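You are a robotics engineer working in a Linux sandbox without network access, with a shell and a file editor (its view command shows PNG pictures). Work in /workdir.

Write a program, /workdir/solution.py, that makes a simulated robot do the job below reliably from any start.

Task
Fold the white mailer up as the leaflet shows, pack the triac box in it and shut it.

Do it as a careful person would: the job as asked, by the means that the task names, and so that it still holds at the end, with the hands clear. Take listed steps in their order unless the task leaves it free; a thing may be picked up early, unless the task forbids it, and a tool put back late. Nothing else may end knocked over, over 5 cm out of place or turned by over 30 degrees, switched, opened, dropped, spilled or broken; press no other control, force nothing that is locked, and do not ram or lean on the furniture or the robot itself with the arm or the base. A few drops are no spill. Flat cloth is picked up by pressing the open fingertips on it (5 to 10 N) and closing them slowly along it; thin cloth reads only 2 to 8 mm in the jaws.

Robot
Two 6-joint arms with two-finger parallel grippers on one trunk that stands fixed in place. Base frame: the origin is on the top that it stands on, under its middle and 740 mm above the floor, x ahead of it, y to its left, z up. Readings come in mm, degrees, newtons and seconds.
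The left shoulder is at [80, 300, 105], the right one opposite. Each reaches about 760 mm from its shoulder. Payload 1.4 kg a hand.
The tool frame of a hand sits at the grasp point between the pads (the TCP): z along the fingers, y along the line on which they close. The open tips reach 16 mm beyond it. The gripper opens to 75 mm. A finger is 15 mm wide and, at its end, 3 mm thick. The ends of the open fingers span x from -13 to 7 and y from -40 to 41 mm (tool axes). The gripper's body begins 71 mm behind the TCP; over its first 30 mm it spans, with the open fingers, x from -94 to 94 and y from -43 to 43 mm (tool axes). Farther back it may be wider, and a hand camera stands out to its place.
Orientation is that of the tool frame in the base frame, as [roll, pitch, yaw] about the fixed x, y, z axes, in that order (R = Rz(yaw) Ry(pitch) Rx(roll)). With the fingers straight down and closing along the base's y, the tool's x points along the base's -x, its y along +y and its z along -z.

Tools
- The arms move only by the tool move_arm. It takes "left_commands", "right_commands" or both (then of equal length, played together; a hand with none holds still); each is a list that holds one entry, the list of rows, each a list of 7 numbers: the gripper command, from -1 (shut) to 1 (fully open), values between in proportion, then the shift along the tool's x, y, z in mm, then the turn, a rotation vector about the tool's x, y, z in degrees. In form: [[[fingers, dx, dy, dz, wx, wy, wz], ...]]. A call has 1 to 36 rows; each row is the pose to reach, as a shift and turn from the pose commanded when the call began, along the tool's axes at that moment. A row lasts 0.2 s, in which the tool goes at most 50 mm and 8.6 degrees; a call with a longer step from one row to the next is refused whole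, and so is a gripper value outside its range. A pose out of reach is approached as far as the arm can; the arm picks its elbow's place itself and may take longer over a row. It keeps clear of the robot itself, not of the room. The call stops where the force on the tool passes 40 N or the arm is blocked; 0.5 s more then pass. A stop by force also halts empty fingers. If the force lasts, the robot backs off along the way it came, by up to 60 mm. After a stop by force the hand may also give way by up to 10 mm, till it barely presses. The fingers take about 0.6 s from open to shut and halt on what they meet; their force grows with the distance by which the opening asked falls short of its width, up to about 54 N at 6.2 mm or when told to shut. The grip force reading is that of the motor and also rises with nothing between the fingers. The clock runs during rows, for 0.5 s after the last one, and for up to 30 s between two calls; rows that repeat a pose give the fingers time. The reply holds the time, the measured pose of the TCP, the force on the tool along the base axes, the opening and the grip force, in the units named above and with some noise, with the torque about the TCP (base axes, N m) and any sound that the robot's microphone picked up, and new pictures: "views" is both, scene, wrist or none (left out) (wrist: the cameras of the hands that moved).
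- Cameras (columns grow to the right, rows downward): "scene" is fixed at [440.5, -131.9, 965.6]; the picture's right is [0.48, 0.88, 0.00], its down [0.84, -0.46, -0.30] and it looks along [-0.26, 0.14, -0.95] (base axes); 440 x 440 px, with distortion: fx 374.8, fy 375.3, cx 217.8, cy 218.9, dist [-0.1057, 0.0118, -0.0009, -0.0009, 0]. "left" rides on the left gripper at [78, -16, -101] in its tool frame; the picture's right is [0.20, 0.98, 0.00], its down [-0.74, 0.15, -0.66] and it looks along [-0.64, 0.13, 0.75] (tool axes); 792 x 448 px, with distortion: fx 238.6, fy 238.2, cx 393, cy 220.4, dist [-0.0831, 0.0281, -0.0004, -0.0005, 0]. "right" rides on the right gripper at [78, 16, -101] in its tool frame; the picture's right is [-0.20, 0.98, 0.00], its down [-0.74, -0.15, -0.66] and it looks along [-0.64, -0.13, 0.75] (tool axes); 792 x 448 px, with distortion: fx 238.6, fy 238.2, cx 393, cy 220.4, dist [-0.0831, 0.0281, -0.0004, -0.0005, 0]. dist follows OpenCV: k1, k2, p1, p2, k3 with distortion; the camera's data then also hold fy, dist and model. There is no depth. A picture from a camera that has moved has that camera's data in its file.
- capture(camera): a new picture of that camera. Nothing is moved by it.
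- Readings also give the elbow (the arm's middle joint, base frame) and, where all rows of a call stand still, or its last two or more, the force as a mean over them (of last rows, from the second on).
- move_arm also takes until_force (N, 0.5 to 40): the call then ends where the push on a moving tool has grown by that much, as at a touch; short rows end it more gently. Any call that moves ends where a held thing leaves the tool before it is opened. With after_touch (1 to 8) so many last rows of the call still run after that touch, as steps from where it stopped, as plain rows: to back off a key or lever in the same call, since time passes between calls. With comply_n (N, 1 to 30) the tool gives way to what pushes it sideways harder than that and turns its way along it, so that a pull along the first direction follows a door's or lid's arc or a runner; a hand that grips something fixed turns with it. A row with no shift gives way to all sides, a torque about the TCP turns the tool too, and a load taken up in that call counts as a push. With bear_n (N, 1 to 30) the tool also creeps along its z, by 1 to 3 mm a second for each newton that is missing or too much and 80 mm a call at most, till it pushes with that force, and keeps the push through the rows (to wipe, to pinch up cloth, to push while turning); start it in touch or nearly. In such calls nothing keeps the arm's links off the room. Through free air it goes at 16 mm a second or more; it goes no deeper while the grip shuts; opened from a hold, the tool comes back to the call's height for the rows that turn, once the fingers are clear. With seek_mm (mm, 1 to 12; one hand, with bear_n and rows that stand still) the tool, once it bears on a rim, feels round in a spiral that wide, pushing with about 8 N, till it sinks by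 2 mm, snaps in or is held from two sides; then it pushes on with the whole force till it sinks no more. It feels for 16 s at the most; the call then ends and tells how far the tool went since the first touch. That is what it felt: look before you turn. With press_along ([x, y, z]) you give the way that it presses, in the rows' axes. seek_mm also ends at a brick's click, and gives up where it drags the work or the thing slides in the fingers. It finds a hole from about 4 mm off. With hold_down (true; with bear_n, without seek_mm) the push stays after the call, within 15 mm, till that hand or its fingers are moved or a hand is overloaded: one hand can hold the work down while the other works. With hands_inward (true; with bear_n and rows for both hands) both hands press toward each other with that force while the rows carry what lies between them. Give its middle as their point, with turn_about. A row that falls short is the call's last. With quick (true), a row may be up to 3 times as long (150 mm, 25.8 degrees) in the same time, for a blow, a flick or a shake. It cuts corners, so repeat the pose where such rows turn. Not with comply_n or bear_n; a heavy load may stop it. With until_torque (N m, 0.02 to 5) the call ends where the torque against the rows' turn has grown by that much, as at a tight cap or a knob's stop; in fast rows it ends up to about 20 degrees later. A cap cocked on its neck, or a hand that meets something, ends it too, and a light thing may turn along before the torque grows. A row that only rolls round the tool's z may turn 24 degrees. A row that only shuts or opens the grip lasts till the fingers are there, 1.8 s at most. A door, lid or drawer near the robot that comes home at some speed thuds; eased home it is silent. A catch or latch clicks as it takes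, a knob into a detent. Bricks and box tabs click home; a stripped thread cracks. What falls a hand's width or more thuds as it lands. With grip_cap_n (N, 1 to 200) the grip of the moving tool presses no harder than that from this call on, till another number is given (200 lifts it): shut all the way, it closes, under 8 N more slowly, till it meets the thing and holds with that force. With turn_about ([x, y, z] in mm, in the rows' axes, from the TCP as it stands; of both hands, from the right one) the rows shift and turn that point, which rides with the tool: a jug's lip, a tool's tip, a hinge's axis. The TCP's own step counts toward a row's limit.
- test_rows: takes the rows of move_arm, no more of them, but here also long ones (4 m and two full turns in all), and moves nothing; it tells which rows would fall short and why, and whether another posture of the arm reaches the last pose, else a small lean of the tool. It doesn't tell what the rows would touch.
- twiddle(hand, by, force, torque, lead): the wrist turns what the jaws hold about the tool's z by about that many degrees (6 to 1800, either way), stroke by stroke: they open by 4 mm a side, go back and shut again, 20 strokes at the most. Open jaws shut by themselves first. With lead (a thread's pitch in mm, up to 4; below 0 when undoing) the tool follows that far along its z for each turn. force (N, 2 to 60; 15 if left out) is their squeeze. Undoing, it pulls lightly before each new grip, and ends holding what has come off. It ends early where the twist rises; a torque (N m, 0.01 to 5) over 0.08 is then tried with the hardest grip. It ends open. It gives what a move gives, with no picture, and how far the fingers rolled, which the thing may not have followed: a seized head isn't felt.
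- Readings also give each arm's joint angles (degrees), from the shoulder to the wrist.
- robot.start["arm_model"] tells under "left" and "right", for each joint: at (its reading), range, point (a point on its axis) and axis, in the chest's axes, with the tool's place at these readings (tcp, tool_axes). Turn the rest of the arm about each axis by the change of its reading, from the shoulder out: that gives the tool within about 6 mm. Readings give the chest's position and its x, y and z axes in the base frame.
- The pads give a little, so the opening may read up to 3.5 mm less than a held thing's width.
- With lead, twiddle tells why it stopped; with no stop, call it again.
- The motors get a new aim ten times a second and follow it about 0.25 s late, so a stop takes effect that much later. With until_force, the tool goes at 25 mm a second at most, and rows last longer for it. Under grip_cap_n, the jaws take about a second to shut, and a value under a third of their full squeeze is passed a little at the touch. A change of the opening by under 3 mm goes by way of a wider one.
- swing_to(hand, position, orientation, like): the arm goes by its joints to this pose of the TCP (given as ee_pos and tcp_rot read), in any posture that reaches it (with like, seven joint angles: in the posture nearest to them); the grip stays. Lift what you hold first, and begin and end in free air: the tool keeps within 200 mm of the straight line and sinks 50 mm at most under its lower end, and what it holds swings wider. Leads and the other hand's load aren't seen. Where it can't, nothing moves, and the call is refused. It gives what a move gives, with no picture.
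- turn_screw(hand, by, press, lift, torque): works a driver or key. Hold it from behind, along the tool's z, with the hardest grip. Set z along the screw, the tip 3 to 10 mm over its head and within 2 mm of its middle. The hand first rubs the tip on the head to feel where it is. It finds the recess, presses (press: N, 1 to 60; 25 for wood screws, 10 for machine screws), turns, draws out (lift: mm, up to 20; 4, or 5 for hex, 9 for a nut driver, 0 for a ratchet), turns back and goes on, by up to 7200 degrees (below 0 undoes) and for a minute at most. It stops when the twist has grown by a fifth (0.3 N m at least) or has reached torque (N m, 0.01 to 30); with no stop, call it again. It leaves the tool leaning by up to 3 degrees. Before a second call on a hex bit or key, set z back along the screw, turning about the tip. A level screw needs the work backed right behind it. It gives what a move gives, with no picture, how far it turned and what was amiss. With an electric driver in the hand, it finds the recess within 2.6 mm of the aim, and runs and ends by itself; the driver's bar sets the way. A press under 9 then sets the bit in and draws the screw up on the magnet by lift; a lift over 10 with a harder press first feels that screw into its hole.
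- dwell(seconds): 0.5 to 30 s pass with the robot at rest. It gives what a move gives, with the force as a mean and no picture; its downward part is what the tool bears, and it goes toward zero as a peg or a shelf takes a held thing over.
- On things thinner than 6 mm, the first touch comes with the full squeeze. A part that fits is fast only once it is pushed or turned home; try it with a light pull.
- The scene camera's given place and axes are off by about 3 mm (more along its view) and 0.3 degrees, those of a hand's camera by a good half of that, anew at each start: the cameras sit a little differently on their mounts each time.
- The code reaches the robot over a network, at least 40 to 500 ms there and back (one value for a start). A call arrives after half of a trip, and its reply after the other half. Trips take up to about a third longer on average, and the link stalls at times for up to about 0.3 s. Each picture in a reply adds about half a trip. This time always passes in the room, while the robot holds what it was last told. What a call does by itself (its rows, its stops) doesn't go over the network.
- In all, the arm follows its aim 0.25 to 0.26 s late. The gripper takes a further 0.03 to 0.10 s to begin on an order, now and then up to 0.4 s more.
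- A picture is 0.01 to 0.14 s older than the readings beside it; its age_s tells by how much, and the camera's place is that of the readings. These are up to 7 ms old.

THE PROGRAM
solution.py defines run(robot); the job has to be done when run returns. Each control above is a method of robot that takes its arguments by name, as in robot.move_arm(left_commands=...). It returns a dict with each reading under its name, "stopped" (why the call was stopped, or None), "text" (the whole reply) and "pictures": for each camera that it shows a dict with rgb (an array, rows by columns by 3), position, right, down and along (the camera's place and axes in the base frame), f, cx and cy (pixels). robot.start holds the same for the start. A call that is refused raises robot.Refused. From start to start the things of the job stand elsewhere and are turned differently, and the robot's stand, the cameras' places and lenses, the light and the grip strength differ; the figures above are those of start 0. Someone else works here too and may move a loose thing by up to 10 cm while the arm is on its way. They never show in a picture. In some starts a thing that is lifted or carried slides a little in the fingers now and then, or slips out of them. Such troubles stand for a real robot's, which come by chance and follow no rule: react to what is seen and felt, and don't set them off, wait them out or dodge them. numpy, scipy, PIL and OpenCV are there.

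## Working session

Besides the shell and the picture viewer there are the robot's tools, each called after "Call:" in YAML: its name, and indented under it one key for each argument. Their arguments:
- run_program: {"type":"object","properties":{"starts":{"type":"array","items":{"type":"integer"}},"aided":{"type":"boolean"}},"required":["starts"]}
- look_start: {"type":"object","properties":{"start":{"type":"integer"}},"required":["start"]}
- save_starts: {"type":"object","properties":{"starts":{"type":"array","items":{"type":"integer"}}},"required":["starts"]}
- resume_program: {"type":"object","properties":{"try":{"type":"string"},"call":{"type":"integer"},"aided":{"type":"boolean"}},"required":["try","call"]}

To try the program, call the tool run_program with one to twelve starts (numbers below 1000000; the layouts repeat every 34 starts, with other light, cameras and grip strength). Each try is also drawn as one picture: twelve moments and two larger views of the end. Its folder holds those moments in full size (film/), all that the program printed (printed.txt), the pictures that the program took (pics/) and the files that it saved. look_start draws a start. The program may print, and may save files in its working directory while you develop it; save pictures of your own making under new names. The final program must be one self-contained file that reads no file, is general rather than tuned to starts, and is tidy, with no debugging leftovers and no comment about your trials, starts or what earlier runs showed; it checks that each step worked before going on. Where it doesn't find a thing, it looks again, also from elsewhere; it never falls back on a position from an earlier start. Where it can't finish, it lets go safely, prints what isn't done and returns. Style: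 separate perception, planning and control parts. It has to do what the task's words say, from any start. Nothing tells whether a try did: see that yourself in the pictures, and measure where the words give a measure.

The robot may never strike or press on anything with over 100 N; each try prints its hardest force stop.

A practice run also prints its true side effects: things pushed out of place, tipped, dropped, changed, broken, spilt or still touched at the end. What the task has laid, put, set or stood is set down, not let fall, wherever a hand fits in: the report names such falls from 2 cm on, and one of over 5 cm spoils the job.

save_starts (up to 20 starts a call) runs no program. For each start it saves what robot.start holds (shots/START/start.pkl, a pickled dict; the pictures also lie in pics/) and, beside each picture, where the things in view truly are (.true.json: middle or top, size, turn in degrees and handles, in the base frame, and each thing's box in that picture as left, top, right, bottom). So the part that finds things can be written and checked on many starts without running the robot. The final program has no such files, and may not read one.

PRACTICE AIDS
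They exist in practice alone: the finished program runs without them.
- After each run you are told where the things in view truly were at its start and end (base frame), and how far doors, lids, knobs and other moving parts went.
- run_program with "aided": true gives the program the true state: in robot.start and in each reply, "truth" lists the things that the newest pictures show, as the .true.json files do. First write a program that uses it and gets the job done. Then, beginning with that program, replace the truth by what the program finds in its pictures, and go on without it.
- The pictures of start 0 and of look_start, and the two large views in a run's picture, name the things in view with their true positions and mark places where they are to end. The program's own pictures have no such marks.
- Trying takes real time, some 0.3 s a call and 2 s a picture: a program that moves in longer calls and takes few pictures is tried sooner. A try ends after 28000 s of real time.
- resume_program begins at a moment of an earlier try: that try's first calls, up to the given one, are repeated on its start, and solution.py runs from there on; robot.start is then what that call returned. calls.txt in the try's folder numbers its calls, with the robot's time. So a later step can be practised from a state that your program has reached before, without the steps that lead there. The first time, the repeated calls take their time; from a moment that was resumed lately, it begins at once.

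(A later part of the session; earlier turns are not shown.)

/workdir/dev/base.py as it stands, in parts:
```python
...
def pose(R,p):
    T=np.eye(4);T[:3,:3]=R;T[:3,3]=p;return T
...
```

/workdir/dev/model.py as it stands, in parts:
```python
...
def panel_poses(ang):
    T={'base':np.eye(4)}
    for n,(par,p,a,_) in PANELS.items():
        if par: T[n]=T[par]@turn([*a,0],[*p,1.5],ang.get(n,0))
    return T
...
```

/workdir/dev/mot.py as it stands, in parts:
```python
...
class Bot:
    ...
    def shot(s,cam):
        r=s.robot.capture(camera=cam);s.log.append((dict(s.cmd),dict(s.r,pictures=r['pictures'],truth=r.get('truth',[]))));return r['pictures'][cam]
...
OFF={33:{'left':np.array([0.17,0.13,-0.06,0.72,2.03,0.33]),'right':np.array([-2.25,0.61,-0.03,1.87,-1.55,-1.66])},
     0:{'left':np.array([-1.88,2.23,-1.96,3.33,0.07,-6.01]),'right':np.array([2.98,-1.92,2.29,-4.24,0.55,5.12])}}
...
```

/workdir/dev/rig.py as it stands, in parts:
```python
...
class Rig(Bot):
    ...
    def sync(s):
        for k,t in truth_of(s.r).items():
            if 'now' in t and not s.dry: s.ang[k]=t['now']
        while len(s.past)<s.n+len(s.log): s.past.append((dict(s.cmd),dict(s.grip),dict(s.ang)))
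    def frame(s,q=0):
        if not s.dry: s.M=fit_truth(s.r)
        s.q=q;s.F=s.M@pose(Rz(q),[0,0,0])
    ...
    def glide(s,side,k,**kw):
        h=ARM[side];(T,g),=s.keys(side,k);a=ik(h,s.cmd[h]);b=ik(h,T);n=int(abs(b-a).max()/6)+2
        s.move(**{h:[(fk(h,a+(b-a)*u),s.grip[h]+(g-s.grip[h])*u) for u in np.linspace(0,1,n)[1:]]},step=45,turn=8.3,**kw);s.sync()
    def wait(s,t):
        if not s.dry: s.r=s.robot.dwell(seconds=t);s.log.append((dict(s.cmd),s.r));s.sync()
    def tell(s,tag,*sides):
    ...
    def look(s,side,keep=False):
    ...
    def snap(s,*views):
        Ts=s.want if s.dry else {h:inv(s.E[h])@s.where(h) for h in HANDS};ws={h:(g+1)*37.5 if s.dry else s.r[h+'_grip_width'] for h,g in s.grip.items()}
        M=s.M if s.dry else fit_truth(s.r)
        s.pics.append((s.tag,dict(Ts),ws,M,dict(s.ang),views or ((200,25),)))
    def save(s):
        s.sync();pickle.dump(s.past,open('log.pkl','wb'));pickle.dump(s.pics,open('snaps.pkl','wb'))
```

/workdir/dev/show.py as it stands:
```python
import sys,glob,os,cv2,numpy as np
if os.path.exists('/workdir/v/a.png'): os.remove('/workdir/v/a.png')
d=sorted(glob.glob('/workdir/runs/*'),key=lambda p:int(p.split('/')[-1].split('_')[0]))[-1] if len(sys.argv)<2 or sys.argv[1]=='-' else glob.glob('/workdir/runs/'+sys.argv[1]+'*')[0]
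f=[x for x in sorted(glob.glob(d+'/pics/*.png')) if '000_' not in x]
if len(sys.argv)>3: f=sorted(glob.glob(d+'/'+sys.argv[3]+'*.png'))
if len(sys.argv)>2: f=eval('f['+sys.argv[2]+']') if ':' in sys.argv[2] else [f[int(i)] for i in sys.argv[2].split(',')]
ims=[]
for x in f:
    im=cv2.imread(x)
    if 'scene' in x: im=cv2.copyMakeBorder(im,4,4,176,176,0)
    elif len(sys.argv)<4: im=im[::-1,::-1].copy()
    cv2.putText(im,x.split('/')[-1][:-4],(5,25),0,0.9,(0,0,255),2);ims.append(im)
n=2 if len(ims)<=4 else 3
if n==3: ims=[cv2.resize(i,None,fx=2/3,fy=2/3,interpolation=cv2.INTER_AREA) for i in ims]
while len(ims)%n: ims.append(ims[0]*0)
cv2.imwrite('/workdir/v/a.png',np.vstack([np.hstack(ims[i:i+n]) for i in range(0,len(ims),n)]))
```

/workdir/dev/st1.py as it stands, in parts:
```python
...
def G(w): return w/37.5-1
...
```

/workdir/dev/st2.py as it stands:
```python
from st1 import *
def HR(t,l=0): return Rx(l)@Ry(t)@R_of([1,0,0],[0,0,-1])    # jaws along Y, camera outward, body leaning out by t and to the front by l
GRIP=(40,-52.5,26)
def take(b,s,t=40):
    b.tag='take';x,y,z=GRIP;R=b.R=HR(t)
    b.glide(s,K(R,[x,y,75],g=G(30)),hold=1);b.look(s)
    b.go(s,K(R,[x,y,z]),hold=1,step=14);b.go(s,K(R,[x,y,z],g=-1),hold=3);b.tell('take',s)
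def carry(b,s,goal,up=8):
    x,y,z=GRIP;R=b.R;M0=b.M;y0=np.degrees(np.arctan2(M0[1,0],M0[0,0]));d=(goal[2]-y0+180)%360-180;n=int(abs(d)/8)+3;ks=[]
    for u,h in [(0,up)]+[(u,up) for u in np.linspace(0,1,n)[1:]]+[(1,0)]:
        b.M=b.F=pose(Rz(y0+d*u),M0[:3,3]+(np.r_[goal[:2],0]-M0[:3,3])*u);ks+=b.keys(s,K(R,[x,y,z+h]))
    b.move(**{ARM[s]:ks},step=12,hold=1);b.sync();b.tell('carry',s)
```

Call:
resume_program:
  try: "024_start33"
  call: 17
  aided: true

```text
start 33: the program ran to its end; ended at 160 s after 49 calls; force stops 0; side effects: mailer front is still touched; picture: runs/026_start33/film.png
truly, at the start (base frame, mm): white mailer middle [252.0, -7.0, 2.0], turned 89.0 degrees; triac box middle [228.0, 252.0, 14.0], turned -118.0 degrees; white mailer inside top [248.0, -7.0, 3.0], turned 89.0 degrees; white mailer right inner wall middle [256.0, 159.0, 2.0], turned to 0.0 degrees (shut 90.0, open 0.0); white mailer left inner wall middle [248.0, -174.0, 2.0], turned to 0.0 degrees (shut 90.0, open 0.0); white mailer left front ear middle [324.0, -116.0, 2.0], turned to -0.0 degrees (shut 90.0, open 0.0); white mailer right front ear middle [329.0, 98.0, 2.0], turned to -0.0 degrees (shut 90.0, open 0.0); white mailer left wall top middle [249.0, -147.0, 2.0], turned to -0.0 degrees (shut 90.0, open 0.0); white mailer right wall top middle [256.0, 132.0, 2.0], turned to 0.0 degrees (shut 90.0, open 0.0); white mailer left outer wall middle [249.0, -120.0, 2.0], turned to -0.0 degrees (shut 90.0, open 0.0); white mailer right outer wall middle [255.0, 105.0, 2.0], turned to -0.0 degrees (shut 90.0, open 0.0); white mailer left back ear middle [175.0, -112.0, 2.0], turned to 0.0 degrees (shut 90.0, open 0.0); white mailer right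 back ear middle [181.0, 102.0, 2.0], turned to 0.0 degrees (shut 90.0, open 0.0); white mailer front wall middle [327.0, -9.0, 2.0], turned to 0.0 degrees (shut 90.0, open 0.0); white mailer right lid wing middle [104.0, 91.0, 2.0], turned to 0.0 degrees (shut 90.0, open 0.0); white mailer left lid wing middle [99.0, -98.0, 2.0], turned to 0.0 degrees (shut 90.0, open 0.0)
truly, at the end (base frame, mm): white mailer middle [239.0, -31.0, 2.0], turned -90.0 degrees; triac box middle [230.0, 360.0, 14.0], turned 180.0 degrees; white mailer inside top [243.0, -31.0, 3.0], turned -90.0 degrees; white mailer front wall middle [187.0, -31.0, 26.0], turned to 89.9 degrees (shut 90.0, open 0.0); white mailer right front ear middle [187.0, -138.0, 25.0], turned to -0.7 degrees (shut 90.0, open 0.0); white mailer right outer wall middle [239.0, -143.0, 2.0], turned to 0.2 degrees (shut 90.0, open 0.0); white mailer right wall top middle [239.0, -170.0, 2.0], turned to -0.0 degrees (shut 90.0, open 0.0); white mailer back wall middle [295.0, -31.0, 25.0], turned to 78.4 degrees (shut 90.0, open 0.0); white mailer right back ear middle [295.0, -138.0, 24.0], turned to -0.8 degrees (shut 90.0, open 0.0); white mailer right inner wall middle [239.0, -197.0, 2.0], turned to -0.0 degrees (shut 90.0, open 0.0); white mailer lid middle [310.0, -31.0, 98.0], turned to 0.5 degrees (shut 90.0, open 0.0); white mailer right lid wing middle [310.0, -125.0, 99.0], turned to 0.1 degrees (shut 90.0, open 0.0); white mailer left front ear middle [187.0, 76.0, 25.0], turned to -0.7 degrees (shut 90.0, open 0.0); white mailer left outer wall middle [239.0, 82.0, 2.0], turned to 0.4 degrees (shut 90.0, open 0.0); white mailer left inner wall middle [239.0, 136.0, 2.0], turned to -0.0 degrees (shut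 90.0, open 0.0); white mailer left back ear middle [295.0, 76.0, 24.0], turned to -0.8 degrees (shut 90.0, open 0.0)
truly, parts that move: white mailer right inner wall turns from 90 (shut) to 0 (open) degrees: 0 at the start, 0 to 0 on the way, -0 at the end; white mailer left inner wall turns from 90 (shut) to 0 (open) degrees: 0 at the start, 0 to 0 on the way, -0 at the end; white mailer left front ear turns from 90 (shut) to 0 (open) degrees: -0 at the start, -14.5 to -0 on the way, -0.7 at the end; white mailer right front ear turns from 90 (shut) to 0 (open) degrees: -0 at the start, -14.5 to 0.1 on the way, -0.7 at the end; white mailer left wall top turns from 90 (shut) to 0 (open) degrees: -0 at the start, -0 to -0 on the way, -0 at the end; white mailer right wall top turns from 90 (shut) to 0 (open) degrees: 0 at the start, 0 to 0 on the way, -0 at the end; white mailer left outer wall turns from 90 (shut) to 0 (open) degrees: -0 at the start, -0.3 to 0.4 on the way, 0.4 at the end; white mailer right outer wall turns from 90 (shut) to 0 (open) degrees: -0 at the start, -0 to 0.2 on the way, 0.2 at the end
```

```bash
cd /workdir; cat >> o <<'E'
grep -h -B8 'out of reach' $d/replies.txt | grep -E '^#|out of reach' | cut -c1-170 | head
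E
./o
```

```text
01:46:51
look left 158 167 [-0.8 -1.1 -1.1]
hold #21 l[34 0 0] e[4 0 -1] F[2 1 22] w0 M0,0,0°t0|  
look right 137 202 [-4.6 -8.1 -2.8]
under #24 r[173 97 -24] e[1 -1 -2] F[-1 0 0] w0 M0,0,0°t0|  
wing #25 r[82 97 108] e[2 -1 -6] F[2 4 0] w0 M0,0,0°t0| B69 L10 lw4  
slide #26 r[70 47 81] e[-2 -3 1] F[3 6 1] w0 M0,0,0°t0| B74 L5 lw1  
slide #27 r[63 1 48] e[-3 1 6] F[5 4 2] w0 M0,0,0°t0| L1  
a90 #28 r[51 2 50] e[-4 2 10] F[4 -3 2] w0 M0,0,0°t0| B88  
a110 #29 r[35 2 49] e[-7 2 9] F[3 1 2] w0 M0,0,0°t0| B108  
a125 #30 r[25 3 44] e[-7 3 9] F[3 -1 2] w0 M0,0,0°t0| B121  
a138 #31 r[17 2 37] e[-8 2 7] F[2 -1 4] w0 M0,0,0°t0| B135  
a150 #32 r[14 2 34] e[-5 2 10] F[4 1 8] w0 M0,0,0°t0| B139 lbe-9 rbe-9  
dwell #33 r[14 2 33] e[-6 2 9] F[3 1 6] w0 l[34 0 0] e[4 0 -1] F[2 0 23] w0 M0,0,0°t0| lbe-12 rbe-12  
free #34 r[140 -1 47] e[0 -1 -3] F[0 -1 -1] w0 M0,0,0°t0| B83 lbe-1 rbe-1  
look right 77 124 [ 2.  -2.6 -0.1]
hold #41 r[ 7 -26 1] e[3 -1 0] F[0 -1 19] w0 M0,0,0°t0|  
look left 111 151 [-1.2  2.1 -2.5]
under #44 l[92 71 -20] e[3 -1 -2] F[0 1 -2] w0 M0,0,0°t0|  
dwell #55 l[22 36 23] e[5 11 4] F[5 1 10] w0 r[ 9 -26 0] e[5 -1 -1] F[1 0 20] w0 M1,2,-1°t0| F142 lfe-14 rfe-14  
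free #56 l[110 23 49] e[0 -2 -1] F[0 0 0] w0 M1,3,-1°t0| F84 lfe-1 rfe-1  
done #59 M1,3,-1°t0|  
look right 70 139 [ 5.5 -2.9  0.5]
take #64 r[41 -51 28] e[1 1 2] F[0 -1 1] w2 M-1,1,0°t0| F90 B81  
carry #65 r[38 -52 28] e[-2 1 2] F[-1 0 1] w2 M1,4,0°t0| B78  
end #66 M1,4,0°t0|  
```

```bash
cd /workdir; cat > dev/hist.py <<'E'
import sys,glob,pickle
d=sorted(glob.glob('/workdir/runs/*'),key=lambda p:int(p.split('/')[-1].split('_')[0]))[-1]
L=pickle.load(open(d+'/log.pkl','rb'));last=None
for i in range(int(sys.argv[1]),len(L)):
    t=[round(L[i][2].get(k,0),1) for k in sys.argv[2:]]
    if t!=last: print('#%d'%(i+1),*t,end='; ')
    last=t
E
python dev/hist.py 32 B L F; python dev/show.py - -1
```

```text
#33 140.3 1.0 0.2; #34 82.6 0.7 0.2; #41 82.5 0.7 0.2; #45 82.5 0.7 3.0; #46 82.5 0.7 14.8; #47 82.5 0.7 30.7; #48 82.1 0.7 45.8; #49 82.1 0.7 60.2; #50 82.1 0.7 82.6; #51 82.1 0.7 102.2; #52 82.1 0.7 117.4; #53 82.1 0.7 132.1; #54 82.1 0.7 140.3; #55 82.1 0.6 141.5; #56 82.1 0.6 84.4; #64 80.7 0.5 89.9; #65 78.4 0.5 89.9; 
```

View /workdir/v/a.png

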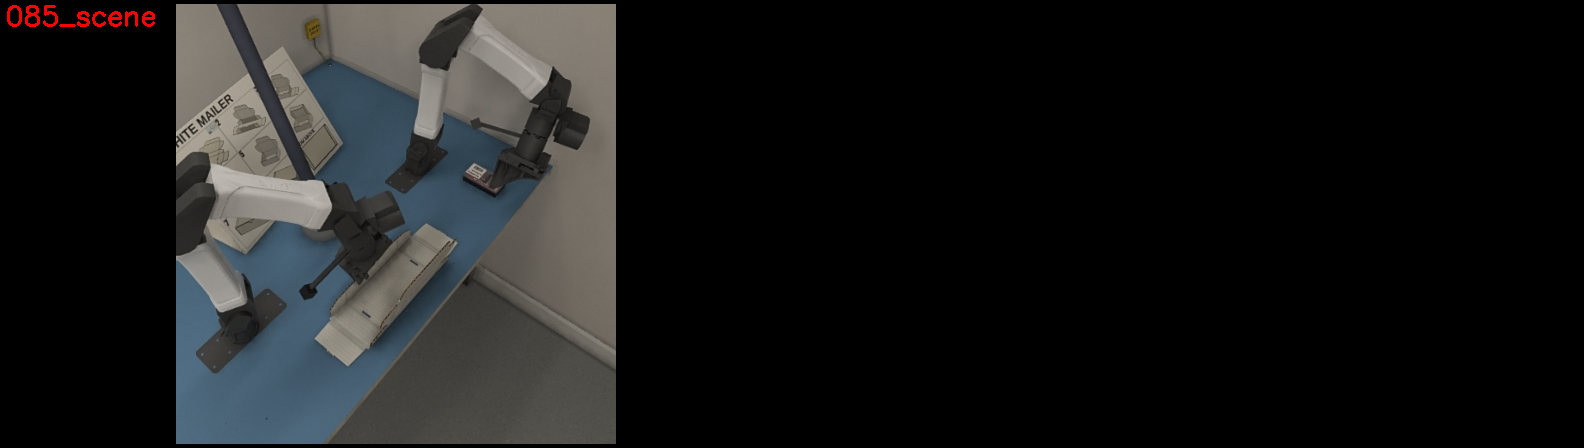

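```bash
cd /workdir/dev; cat >> st2.py <<'E'
def own(s,n): return ('r' if s>0 else 'l')+n
def on(b,s,n,ang,p):
    """point p of a flat panel and the panel's inward normal, in the side's frame"""
    A={('r'+k[1:] if k[0]==own(s,'') else k):v for k,v in b.ang.items() if k[0]!=own(-s,'')};A.update({('r'+k if k not in 'FBLT' else k):v for k,v in ang.items()})
    T=panel_poses(A)['r'+n if n not in 'FBLT' else n];return geo.tf(T,np.array(p,float)),T[:3,2]
def retilt(b,s,t=40,f=8):
    x,y,z=GRIP;b.go(s,K(b.R,[x,y,z],g=G(16)),hold=1);b.R=HR(t);b.go(s,K(b.R,[x,y,z]),hold=1);b.go(s,K(b.R,[x,y,z],g=-1),hold=2);b.go(s,K(b.R,[x,y,z],[0,0,-f]));b.tell('grip',s)
def ear(b,s,n,top=165,dwell=12):
    b.tag=n;sg=1 if n=='be' else -1;R=HR(50,25 if sg>0 else 0)
    def key(a,f,r=38,d=4.5):
        p,nn=on(b,s,n,{n:a},[85+r,sg*71,1.5-d]);return K(R,p,f*nn,g=-1,ang={own(s,n):max(a,0)} if f else None)
    k=key(0,0,41,14);b.glide(s,K(R,k['p']+[35,0,15],g=-1),hold=1);b.look(s);k=key(0,0,41,14)
    b.go(s,[K(R,k['p']+[25,0,0]),k],step=15)
    for A in ((10,30,50),(70,90),(110,130),(150,top)):
        b.go(s,[key(a,1.5) for a in A],step=12,hold=1);b.tell('a%d'%A[-1],s)
    b.snap((200,40));b.wait(dwell);b.tell('dwell',s)
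    k=key(100,0,38,6);b.go(s,[key(a,0,38,6) for a in (150,125)]+[k,K(R,k['p']+[15,0,45],ang={own(s,n):97}),K(R,[150,0,70])],step=15);b.tell('free',s)
E
cd ..; cat > solution.py <<'E'
import sys; sys.path.insert(0,'/workdir/dev')
from st2 import *
def run(robot):
    b=Rig(robot,OFF[33],(26,66))
    if b.dry: b.M=pose(Rz(270),[239,-31,0])
    try:
        b.frame(0);b.R=HR(15);b.look(1);retilt(b,1);ear(b,-1,'fe');ear(b,-1,'be');b.shot('scene');b.sync();b.tell('end')
    finally: b.save()
E
python dev/dry.py 33
```

```text
[ 40 -52  26] r.fing[F+6]
fe [123 -49  21] l.fing[lfe+8] r.fing[F-1]
fe [120 -36  21] r.fing[F-1]
a90 [ 76 -14  21] l.fing[lfe+8] r.fing[F-1]
a130 [ 49 -37  21] l.fing[F+1 lfe-1] r.fing[F-1]
dwell [ 55 -27  21] r.fing[F-1]
be [151  69  18] l.cam-table 3 r.fing[F-1]
be [126  69  18] l.cam-table 3 l.fing[lbe+6] r.fing[F-1]
be [120  41  24] r.fing[F-1]
a130 [49 42 23] l.body[lw+0] l.cam[li+7] r.fing[F-1]
dwell [55 32 25] r.fing[F-1]
```

```bash
cd /workdir && ls && ls dev && cat solution.py && cat dev/base.py && cat dev/mot.py
```

```text
dev
o
pics
runs
shots
solution.py
start0
v
__pycache__
base.py
cal_008_start0_left.pkl
cal_008_start0_right.pkl
cal_008_start33_left.pkl
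cal_008_start33_right.pkl
calib1.pkl
calib1.py
calib2.py
dry.py
env.py
env_S.pkl
geo.py
hist.py
kin.py
lay.py
model.py
mosaic.py
mot.py
portrait.py
rect.py
rig.py
show.py
snaps.py
st0.py
st1.py
st2.py
track.py
import sys; sys.path.insert(0,'/workdir/dev')
from st2 import *
def run(robot):
    b=Rig(robot,OFF[33],(26,66))
    if b.dry: b.M=pose(Rz(270),[239,-31,0])
    try:
        b.frame(0);b.R=HR(15);b.look(1);retilt(b,1);ear(b,-1,'fe');ear(b,-1,'be');b.shot('scene');b.sync();b.tell('end')
    finally: b.save()
import numpy as np, cv2
from scipy.spatial.transform import Rotation as Rot
np.set_printoptions(precision=1,suppress=True,linewidth=170)
def unit(v):
    v=np.asarray(v,float); return v/np.linalg.norm(v)
def pose(R,p):
    T=np.eye(4);T[:3,:3]=R;T[:3,3]=p;return T
def inv(T):
    return pose(T[:3,:3].T,-T[:3,:3].T@T[:3,3])
def rotv(v): return Rot.from_rotvec(np.asarray(v,float),degrees=True).as_matrix()
def R_of(x,z):
    z=unit(z);x=np.array(x,float);x=unit(x-z*(x@z))
    return np.c_[x,np.cross(z,x),z]
def turn(a,p,deg):
    R=rotv(np.asarray(a,float)*deg);p=np.asarray(p,float);return pose(R,p-R@p)
PTS=np.array([[60,0,64],[80,0,105],[80,0,369],[325,0,429],[399,0,429],[434,0,429.]])
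Q0=np.array([0,0,90,0,90,0.])
LO=np.array([-148,-88,2,-88,2,-118.]);HI=np.array([173,118,175,88,178,118.])
def chain(side):
    s=1 if side=='left' else -1
    return PTS+[0,300*s,0],np.array([[0,0,-s],[0,1,0],[0,1,0],[0,1,0],[0,0,s],[-s,0,0.]]),pose([[0,0,1],[0,1,0],[-1,0,0]],[565.3,300*s,385])
def fk(side,q,links=False):
    P,A,T=chain(side);M=np.eye(4);L=[]
    for p,a,d in zip(P,A,np.asarray(q)-Q0):
        M=M@turn(a,p,d);L.append(M)
    return (M@T,L) if links else M@T
def ik(side,T):
    s=1 if side=='left' else -1
    R=T[:3,:3];w=T[:3,3]-166.3*R[:,2]-44*R[:,0]-[60,300*s,105]
    yaw=np.arctan2(w[1],w[0]);c,sn=np.cos(yaw),np.sin(yaw)
    Rl=np.array([[c,sn,0],[-sn,c,0],[0,0,1]])@R
    z=Rl[:,2];side_a=np.arcsin(np.clip(z[1],-1,1));pitch=np.arctan2(-z[2],z[0])
    if pitch<-np.pi/2: pitch+=2*np.pi
    B=rotv([0,np.degrees(pitch),0])@rotv([0,0,np.degrees(side_a)])
    y=B.T@Rl[:,1];roll=np.arctan2(y[2],y[1])
    u=np.hypot(w[0],w[1])-20-74*np.cos(pitch);h=w[2]+74*np.sin(pitch)
    l1,l2=264,np.hypot(245,60);d=np.hypot(u,h)
    ce=(d*d-l1*l1-l2*l2)/(2*l1*l2)
    if abs(ce)>1: return np.full(6,np.nan)
    e=np.arccos(ce);q2=np.arctan2(u,h)-np.arctan2(l2*np.sin(e),l1+l2*np.cos(e))
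    q3=e+np.arctan2(60,245)
    q4=pitch-(q2+q3-np.pi/2)
    return np.degrees([-s*yaw,q2,q3,q4,np.pi/2+s*side_a,-s*roll])
def margin(side,T):
    q=ik(side,T)
    return -999 if np.isnan(q).any() else min((q-LO).min(),(HI-q).min())
def read(r,h):
    return pose(Rot.from_euler('xyz',r[h+'_tcp_rot'],degrees=True).as_matrix(),r[h+'_ee_pos'])
def swing(robot,h,T):
    q=ik(h,T)
    return robot.swing_to(hand=h,position=[float(v) for v in T[:3,3]],orientation=[float(v) for v in Rot.from_matrix(T[:3,:3]).as_euler('xyz',degrees=True)])
CAM={'left':pose(np.array([[0.20,0.98,0],[-0.74,0.15,-0.66],[-0.64,0.13,0.75]]).T,[78,-16,-101]),
     'right':pose(np.array([[-0.20,0.98,0],[-0.74,-0.15,-0.66],[-0.64,-0.13,0.75]]).T,[78,16,-101])}
for k in CAM: CAM[k][:3,:3]=Rot.from_matrix(CAM[k][:3,:3]).as_matrix()
if __name__=='__main__':
    import pickle
    s=pickle.load(open('/workdir/shots/0/start.pkl','rb'))
    for h in ('left','right'):
        print(ik(h,read(s,h)),s[h+'_joint angles'])
        q=np.array([30,10,100,40,70,50.]);print(ik(h,fk(h,q)))
    print(fk('left',[46.3, 2.0,100.5, 69.7, 98.0, 45.8]))
def jac(side,q,pt=None):
    P,A,_=chain(side);T,L=fk(side,q,True);J=np.zeros((6,6));pt=T[:3,3] if pt is None else pt
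    for i in range(6):
        a=L[i][:3,:3]@A[i];p=L[i][:3,:3]@P[i]+L[i][:3,3]
        J[:3,i]=np.cross(a,pt-p);J[3:,i]=a
    return J
def joints(r,h): return np.delete(np.array(r[h+'_joint angles'],float),2)
from base import *
import pickle
HANDS=('left','right')
SHORT={'front wall':'F','back wall':'B','lid':'L','tuck flap':'T','left front ear':'lfe','right front ear':'rfe','left back ear':'lbe','right back ear':'rbe',
 'left outer wall':'lo','right outer wall':'ro','left wall top':'lt','right wall top':'rt','left inner wall':'li','right inner wall':'ri','left lid wing':'lw','right lid wing':'rw'}
def truth_of(r):
    out={}
    for t in r.get('truth',[]):
        n=t['name']
        if n=='white mailer': out['M']=t
        elif n=='triac box': out['box']=t
        elif n.startswith('white mailer ') and n[13:] in SHORT: out[SHORT[n[13:]]]=t
    return out
def true_frame(r):
    t=truth_of(r)['M'];c=t['centre']
    return pose(rotv([0,0,t['yaw']]),[c[0],c[1],0])
def tstr(r):
    t=truth_of(r);s=''
    if 'M' in t: s+='M %s y%s t%s |'%([int(v) for v in t['M']['centre']],t['M']['yaw'],t['M']['tilt'])
    for k in SHORT.values():
        if k in t and abs(t[k]['now'])>0.5: s+=' %s%d'%(k,t[k]['now'])
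    return s
def between(A,B,u):
    rv=Rot.from_matrix(A[:3,:3].T@B[:3,:3]).as_rotvec(degrees=True)
    return pose(A[:3,:3]@rotv(rv*u),A[:3,3]+(B[:3,3]-A[:3,3])*u)
def gap(A,B):
    return np.linalg.norm(A[:3,3]-B[:3,3]),np.degrees(Rot.from_matrix(A[:3,:3].T@B[:3,:3]).magnitude())
def shifted(T,d):
    T=T.copy();T[:3,3]+=d;return T
TIP=np.array([0,0,16.])
def tip_pose(R,p,tip=TIP): return pose(R,np.asarray(p,float)-R@tip)
class Bot:
    def __init__(s,robot,cmd=None,grip=None,off=None):
        s.robot=robot;s.r=robot.start;s.log=[]
        s.off=off or {h:np.zeros(6) for h in HANDS}
        s.out=open('out.txt','w',buffering=1)
        s.cmd=cmd or {h:s.where(h) for h in HANDS}
        s.grip=grip or {h:s.r[h+'_grip_width']/37.5-1 for h in HANDS}
        s.grip={h:float(np.clip(g,-1,1)) for h,g in s.grip.items()}
        s.F=np.eye(4)
    def where(s,h): return fk(h,ik(h,read(s.r,h))+s.off[h])
    def motor(s,h,T):
        q=ik(h,T)-s.off[h]
        if np.isnan(q).any() or (q<LO).any() or (q>HI).any(): s.say('LIMIT',h,q)
        return fk(h,q)
    def say(s,*a): print(*a,file=s.out)
    def note(s,tag,hands=HANDS):
        r=s.r;Fi=inv(s.F);txt='%-7s #%d'%(tag,len(s.log))
        for h in hands:
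            T=Fi@s.where(h);C=Fi@s.cmd[h]
            txt+=' %s tip%s cmd-%s F%s'%(h[0],T[:3,3]+T[:3,:3]@TIP,C[:3,3]+C[:3,:3]@TIP-T[:3,3]-T[:3,:3]@TIP,Fi[:3,:3]@np.array(r[h+'_force']))
        snd=[l for l in r['text'].split('\n') if 'sound' in l or 'heard' in l]
        s.say(txt,tstr(r),r['stopped'] or '',*snd)
    def swing(s,h,T):
        a=ik(h,s.cmd[h]);b=ik(h,T);n=int(abs(b-a).max()/6)+2
        return s.move(**{h:[fk(h,a+(b-a)*u) for u in np.linspace(0,1,n)[1:]]},step=45,turn=8.3)
    def shot(s,cam):
        r=s.robot.capture(camera=cam);s.log.append((dict(s.cmd),dict(s.r,pictures=r['pictures'],truth=r.get('truth',[]))));return r['pictures'][cam]
    def move(s,left=None,right=None,step=20,turn=7,hold=0,**kw):
        """left/right: list of poses or (pose,grip); played together key by key"""
        keys={h:k for h,k in (('left',left),('right',right)) if k is not None}
        for h in keys:
            if not isinstance(keys[h],list): keys[h]=[keys[h]]
        n=max(len(k) for k in keys.values());rows={h:[] for h in keys};cur={h:(s.cmd[h],s.grip[h]) for h in keys}
        for i in range(n):
            nxt={}
            for h,k in keys.items():
                e=k[min(i,len(k)-1)];nxt[h]=e if isinstance(e,tuple) else (e,cur[h][1])
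                if nxt[h][0] is None: nxt[h]=(cur[h][0],nxt[h][1])
            m=max(max(np.ceil(gap(cur[h][0],nxt[h][0])[0]/step-1e-6),np.ceil(gap(cur[h][0],nxt[h][0])[1]/turn-1e-6),1) for h in keys)
            for j in range(1,int(m)+1):
                for h in keys: rows[h].append((between(cur[h][0],nxt[h][0],j/m),cur[h][1]+(nxt[h][1]-cur[h][1])*j/m))
            cur=nxt
        for h in keys: rows[h]+=[rows[h][-1]]*hold
        N=len(next(iter(rows.values())))
        for a in range(0,N,36):
            args={}
            for h in keys:
                I=inv(s.motor(h,s.cmd[h]));L=[]
                for T,g in rows[h][a:a+36]:
                    D=I@s.motor(h,T);L.append([float(np.clip(g,-1,1))]+[float(v) for v in D[:3,3]]+[float(v) for v in Rot.from_matrix(D[:3,:3]).as_rotvec(degrees=True)])
                args[h+'_commands']=[L]
            s.r=s.robot.move_arm(**args,**kw)
            open('replies.txt','a').write('#%d %s\n'%(getattr(s,'n',0)+len(s.log)+1,s.r.get('text','')))
            for h in keys:
                s.cmd[h],s.grip[h]=rows[h][min(a+36,N)-1]
                if s.r['stopped']: s.cmd[h]=s.where(h)
            s.log.append((dict(s.cmd),s.r))
            if s.r['stopped']: break
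        return s.r
    def save(s): pickle.dump(s.log,open('log.pkl','wb'))
def hand_R(az,tilt,roll=0,lean=0):
    """fingers pointing down, tipped by tilt toward azimuth az; roll about the fingers"""
    return rotv([0,0,az])@rotv([0,-tilt,0])@rotv([lean,0,0])@np.diag([-1.,1,-1])@rotv([0,0,roll])

OFF={33:{'left':np.array([0.17,0.13,-0.06,0.72,2.03,0.33]),'right':np.array([-2.25,0.61,-0.03,1.87,-1.55,-1.66])},
     0:{'left':np.array([-1.88,2.23,-1.96,3.33,0.07,-6.01]),'right':np.array([2.98,-1.92,2.29,-4.24,0.55,5.12])}}
STIFF=np.array([80,80,80,10,10,10.])
def loaded(h,T,F,tip=TIP,Mo=(0,0,0)):
    """pose to command so that the hand rests at T while it pushes with F at its tip"""
    q=ik(h,T);J=jac(h,q,T[:3,3]+T[:3,:3]@tip)
    return fk(h,q+np.degrees(J.T@np.r_[np.asarray(F)/1000,Mo]/STIFF))
```

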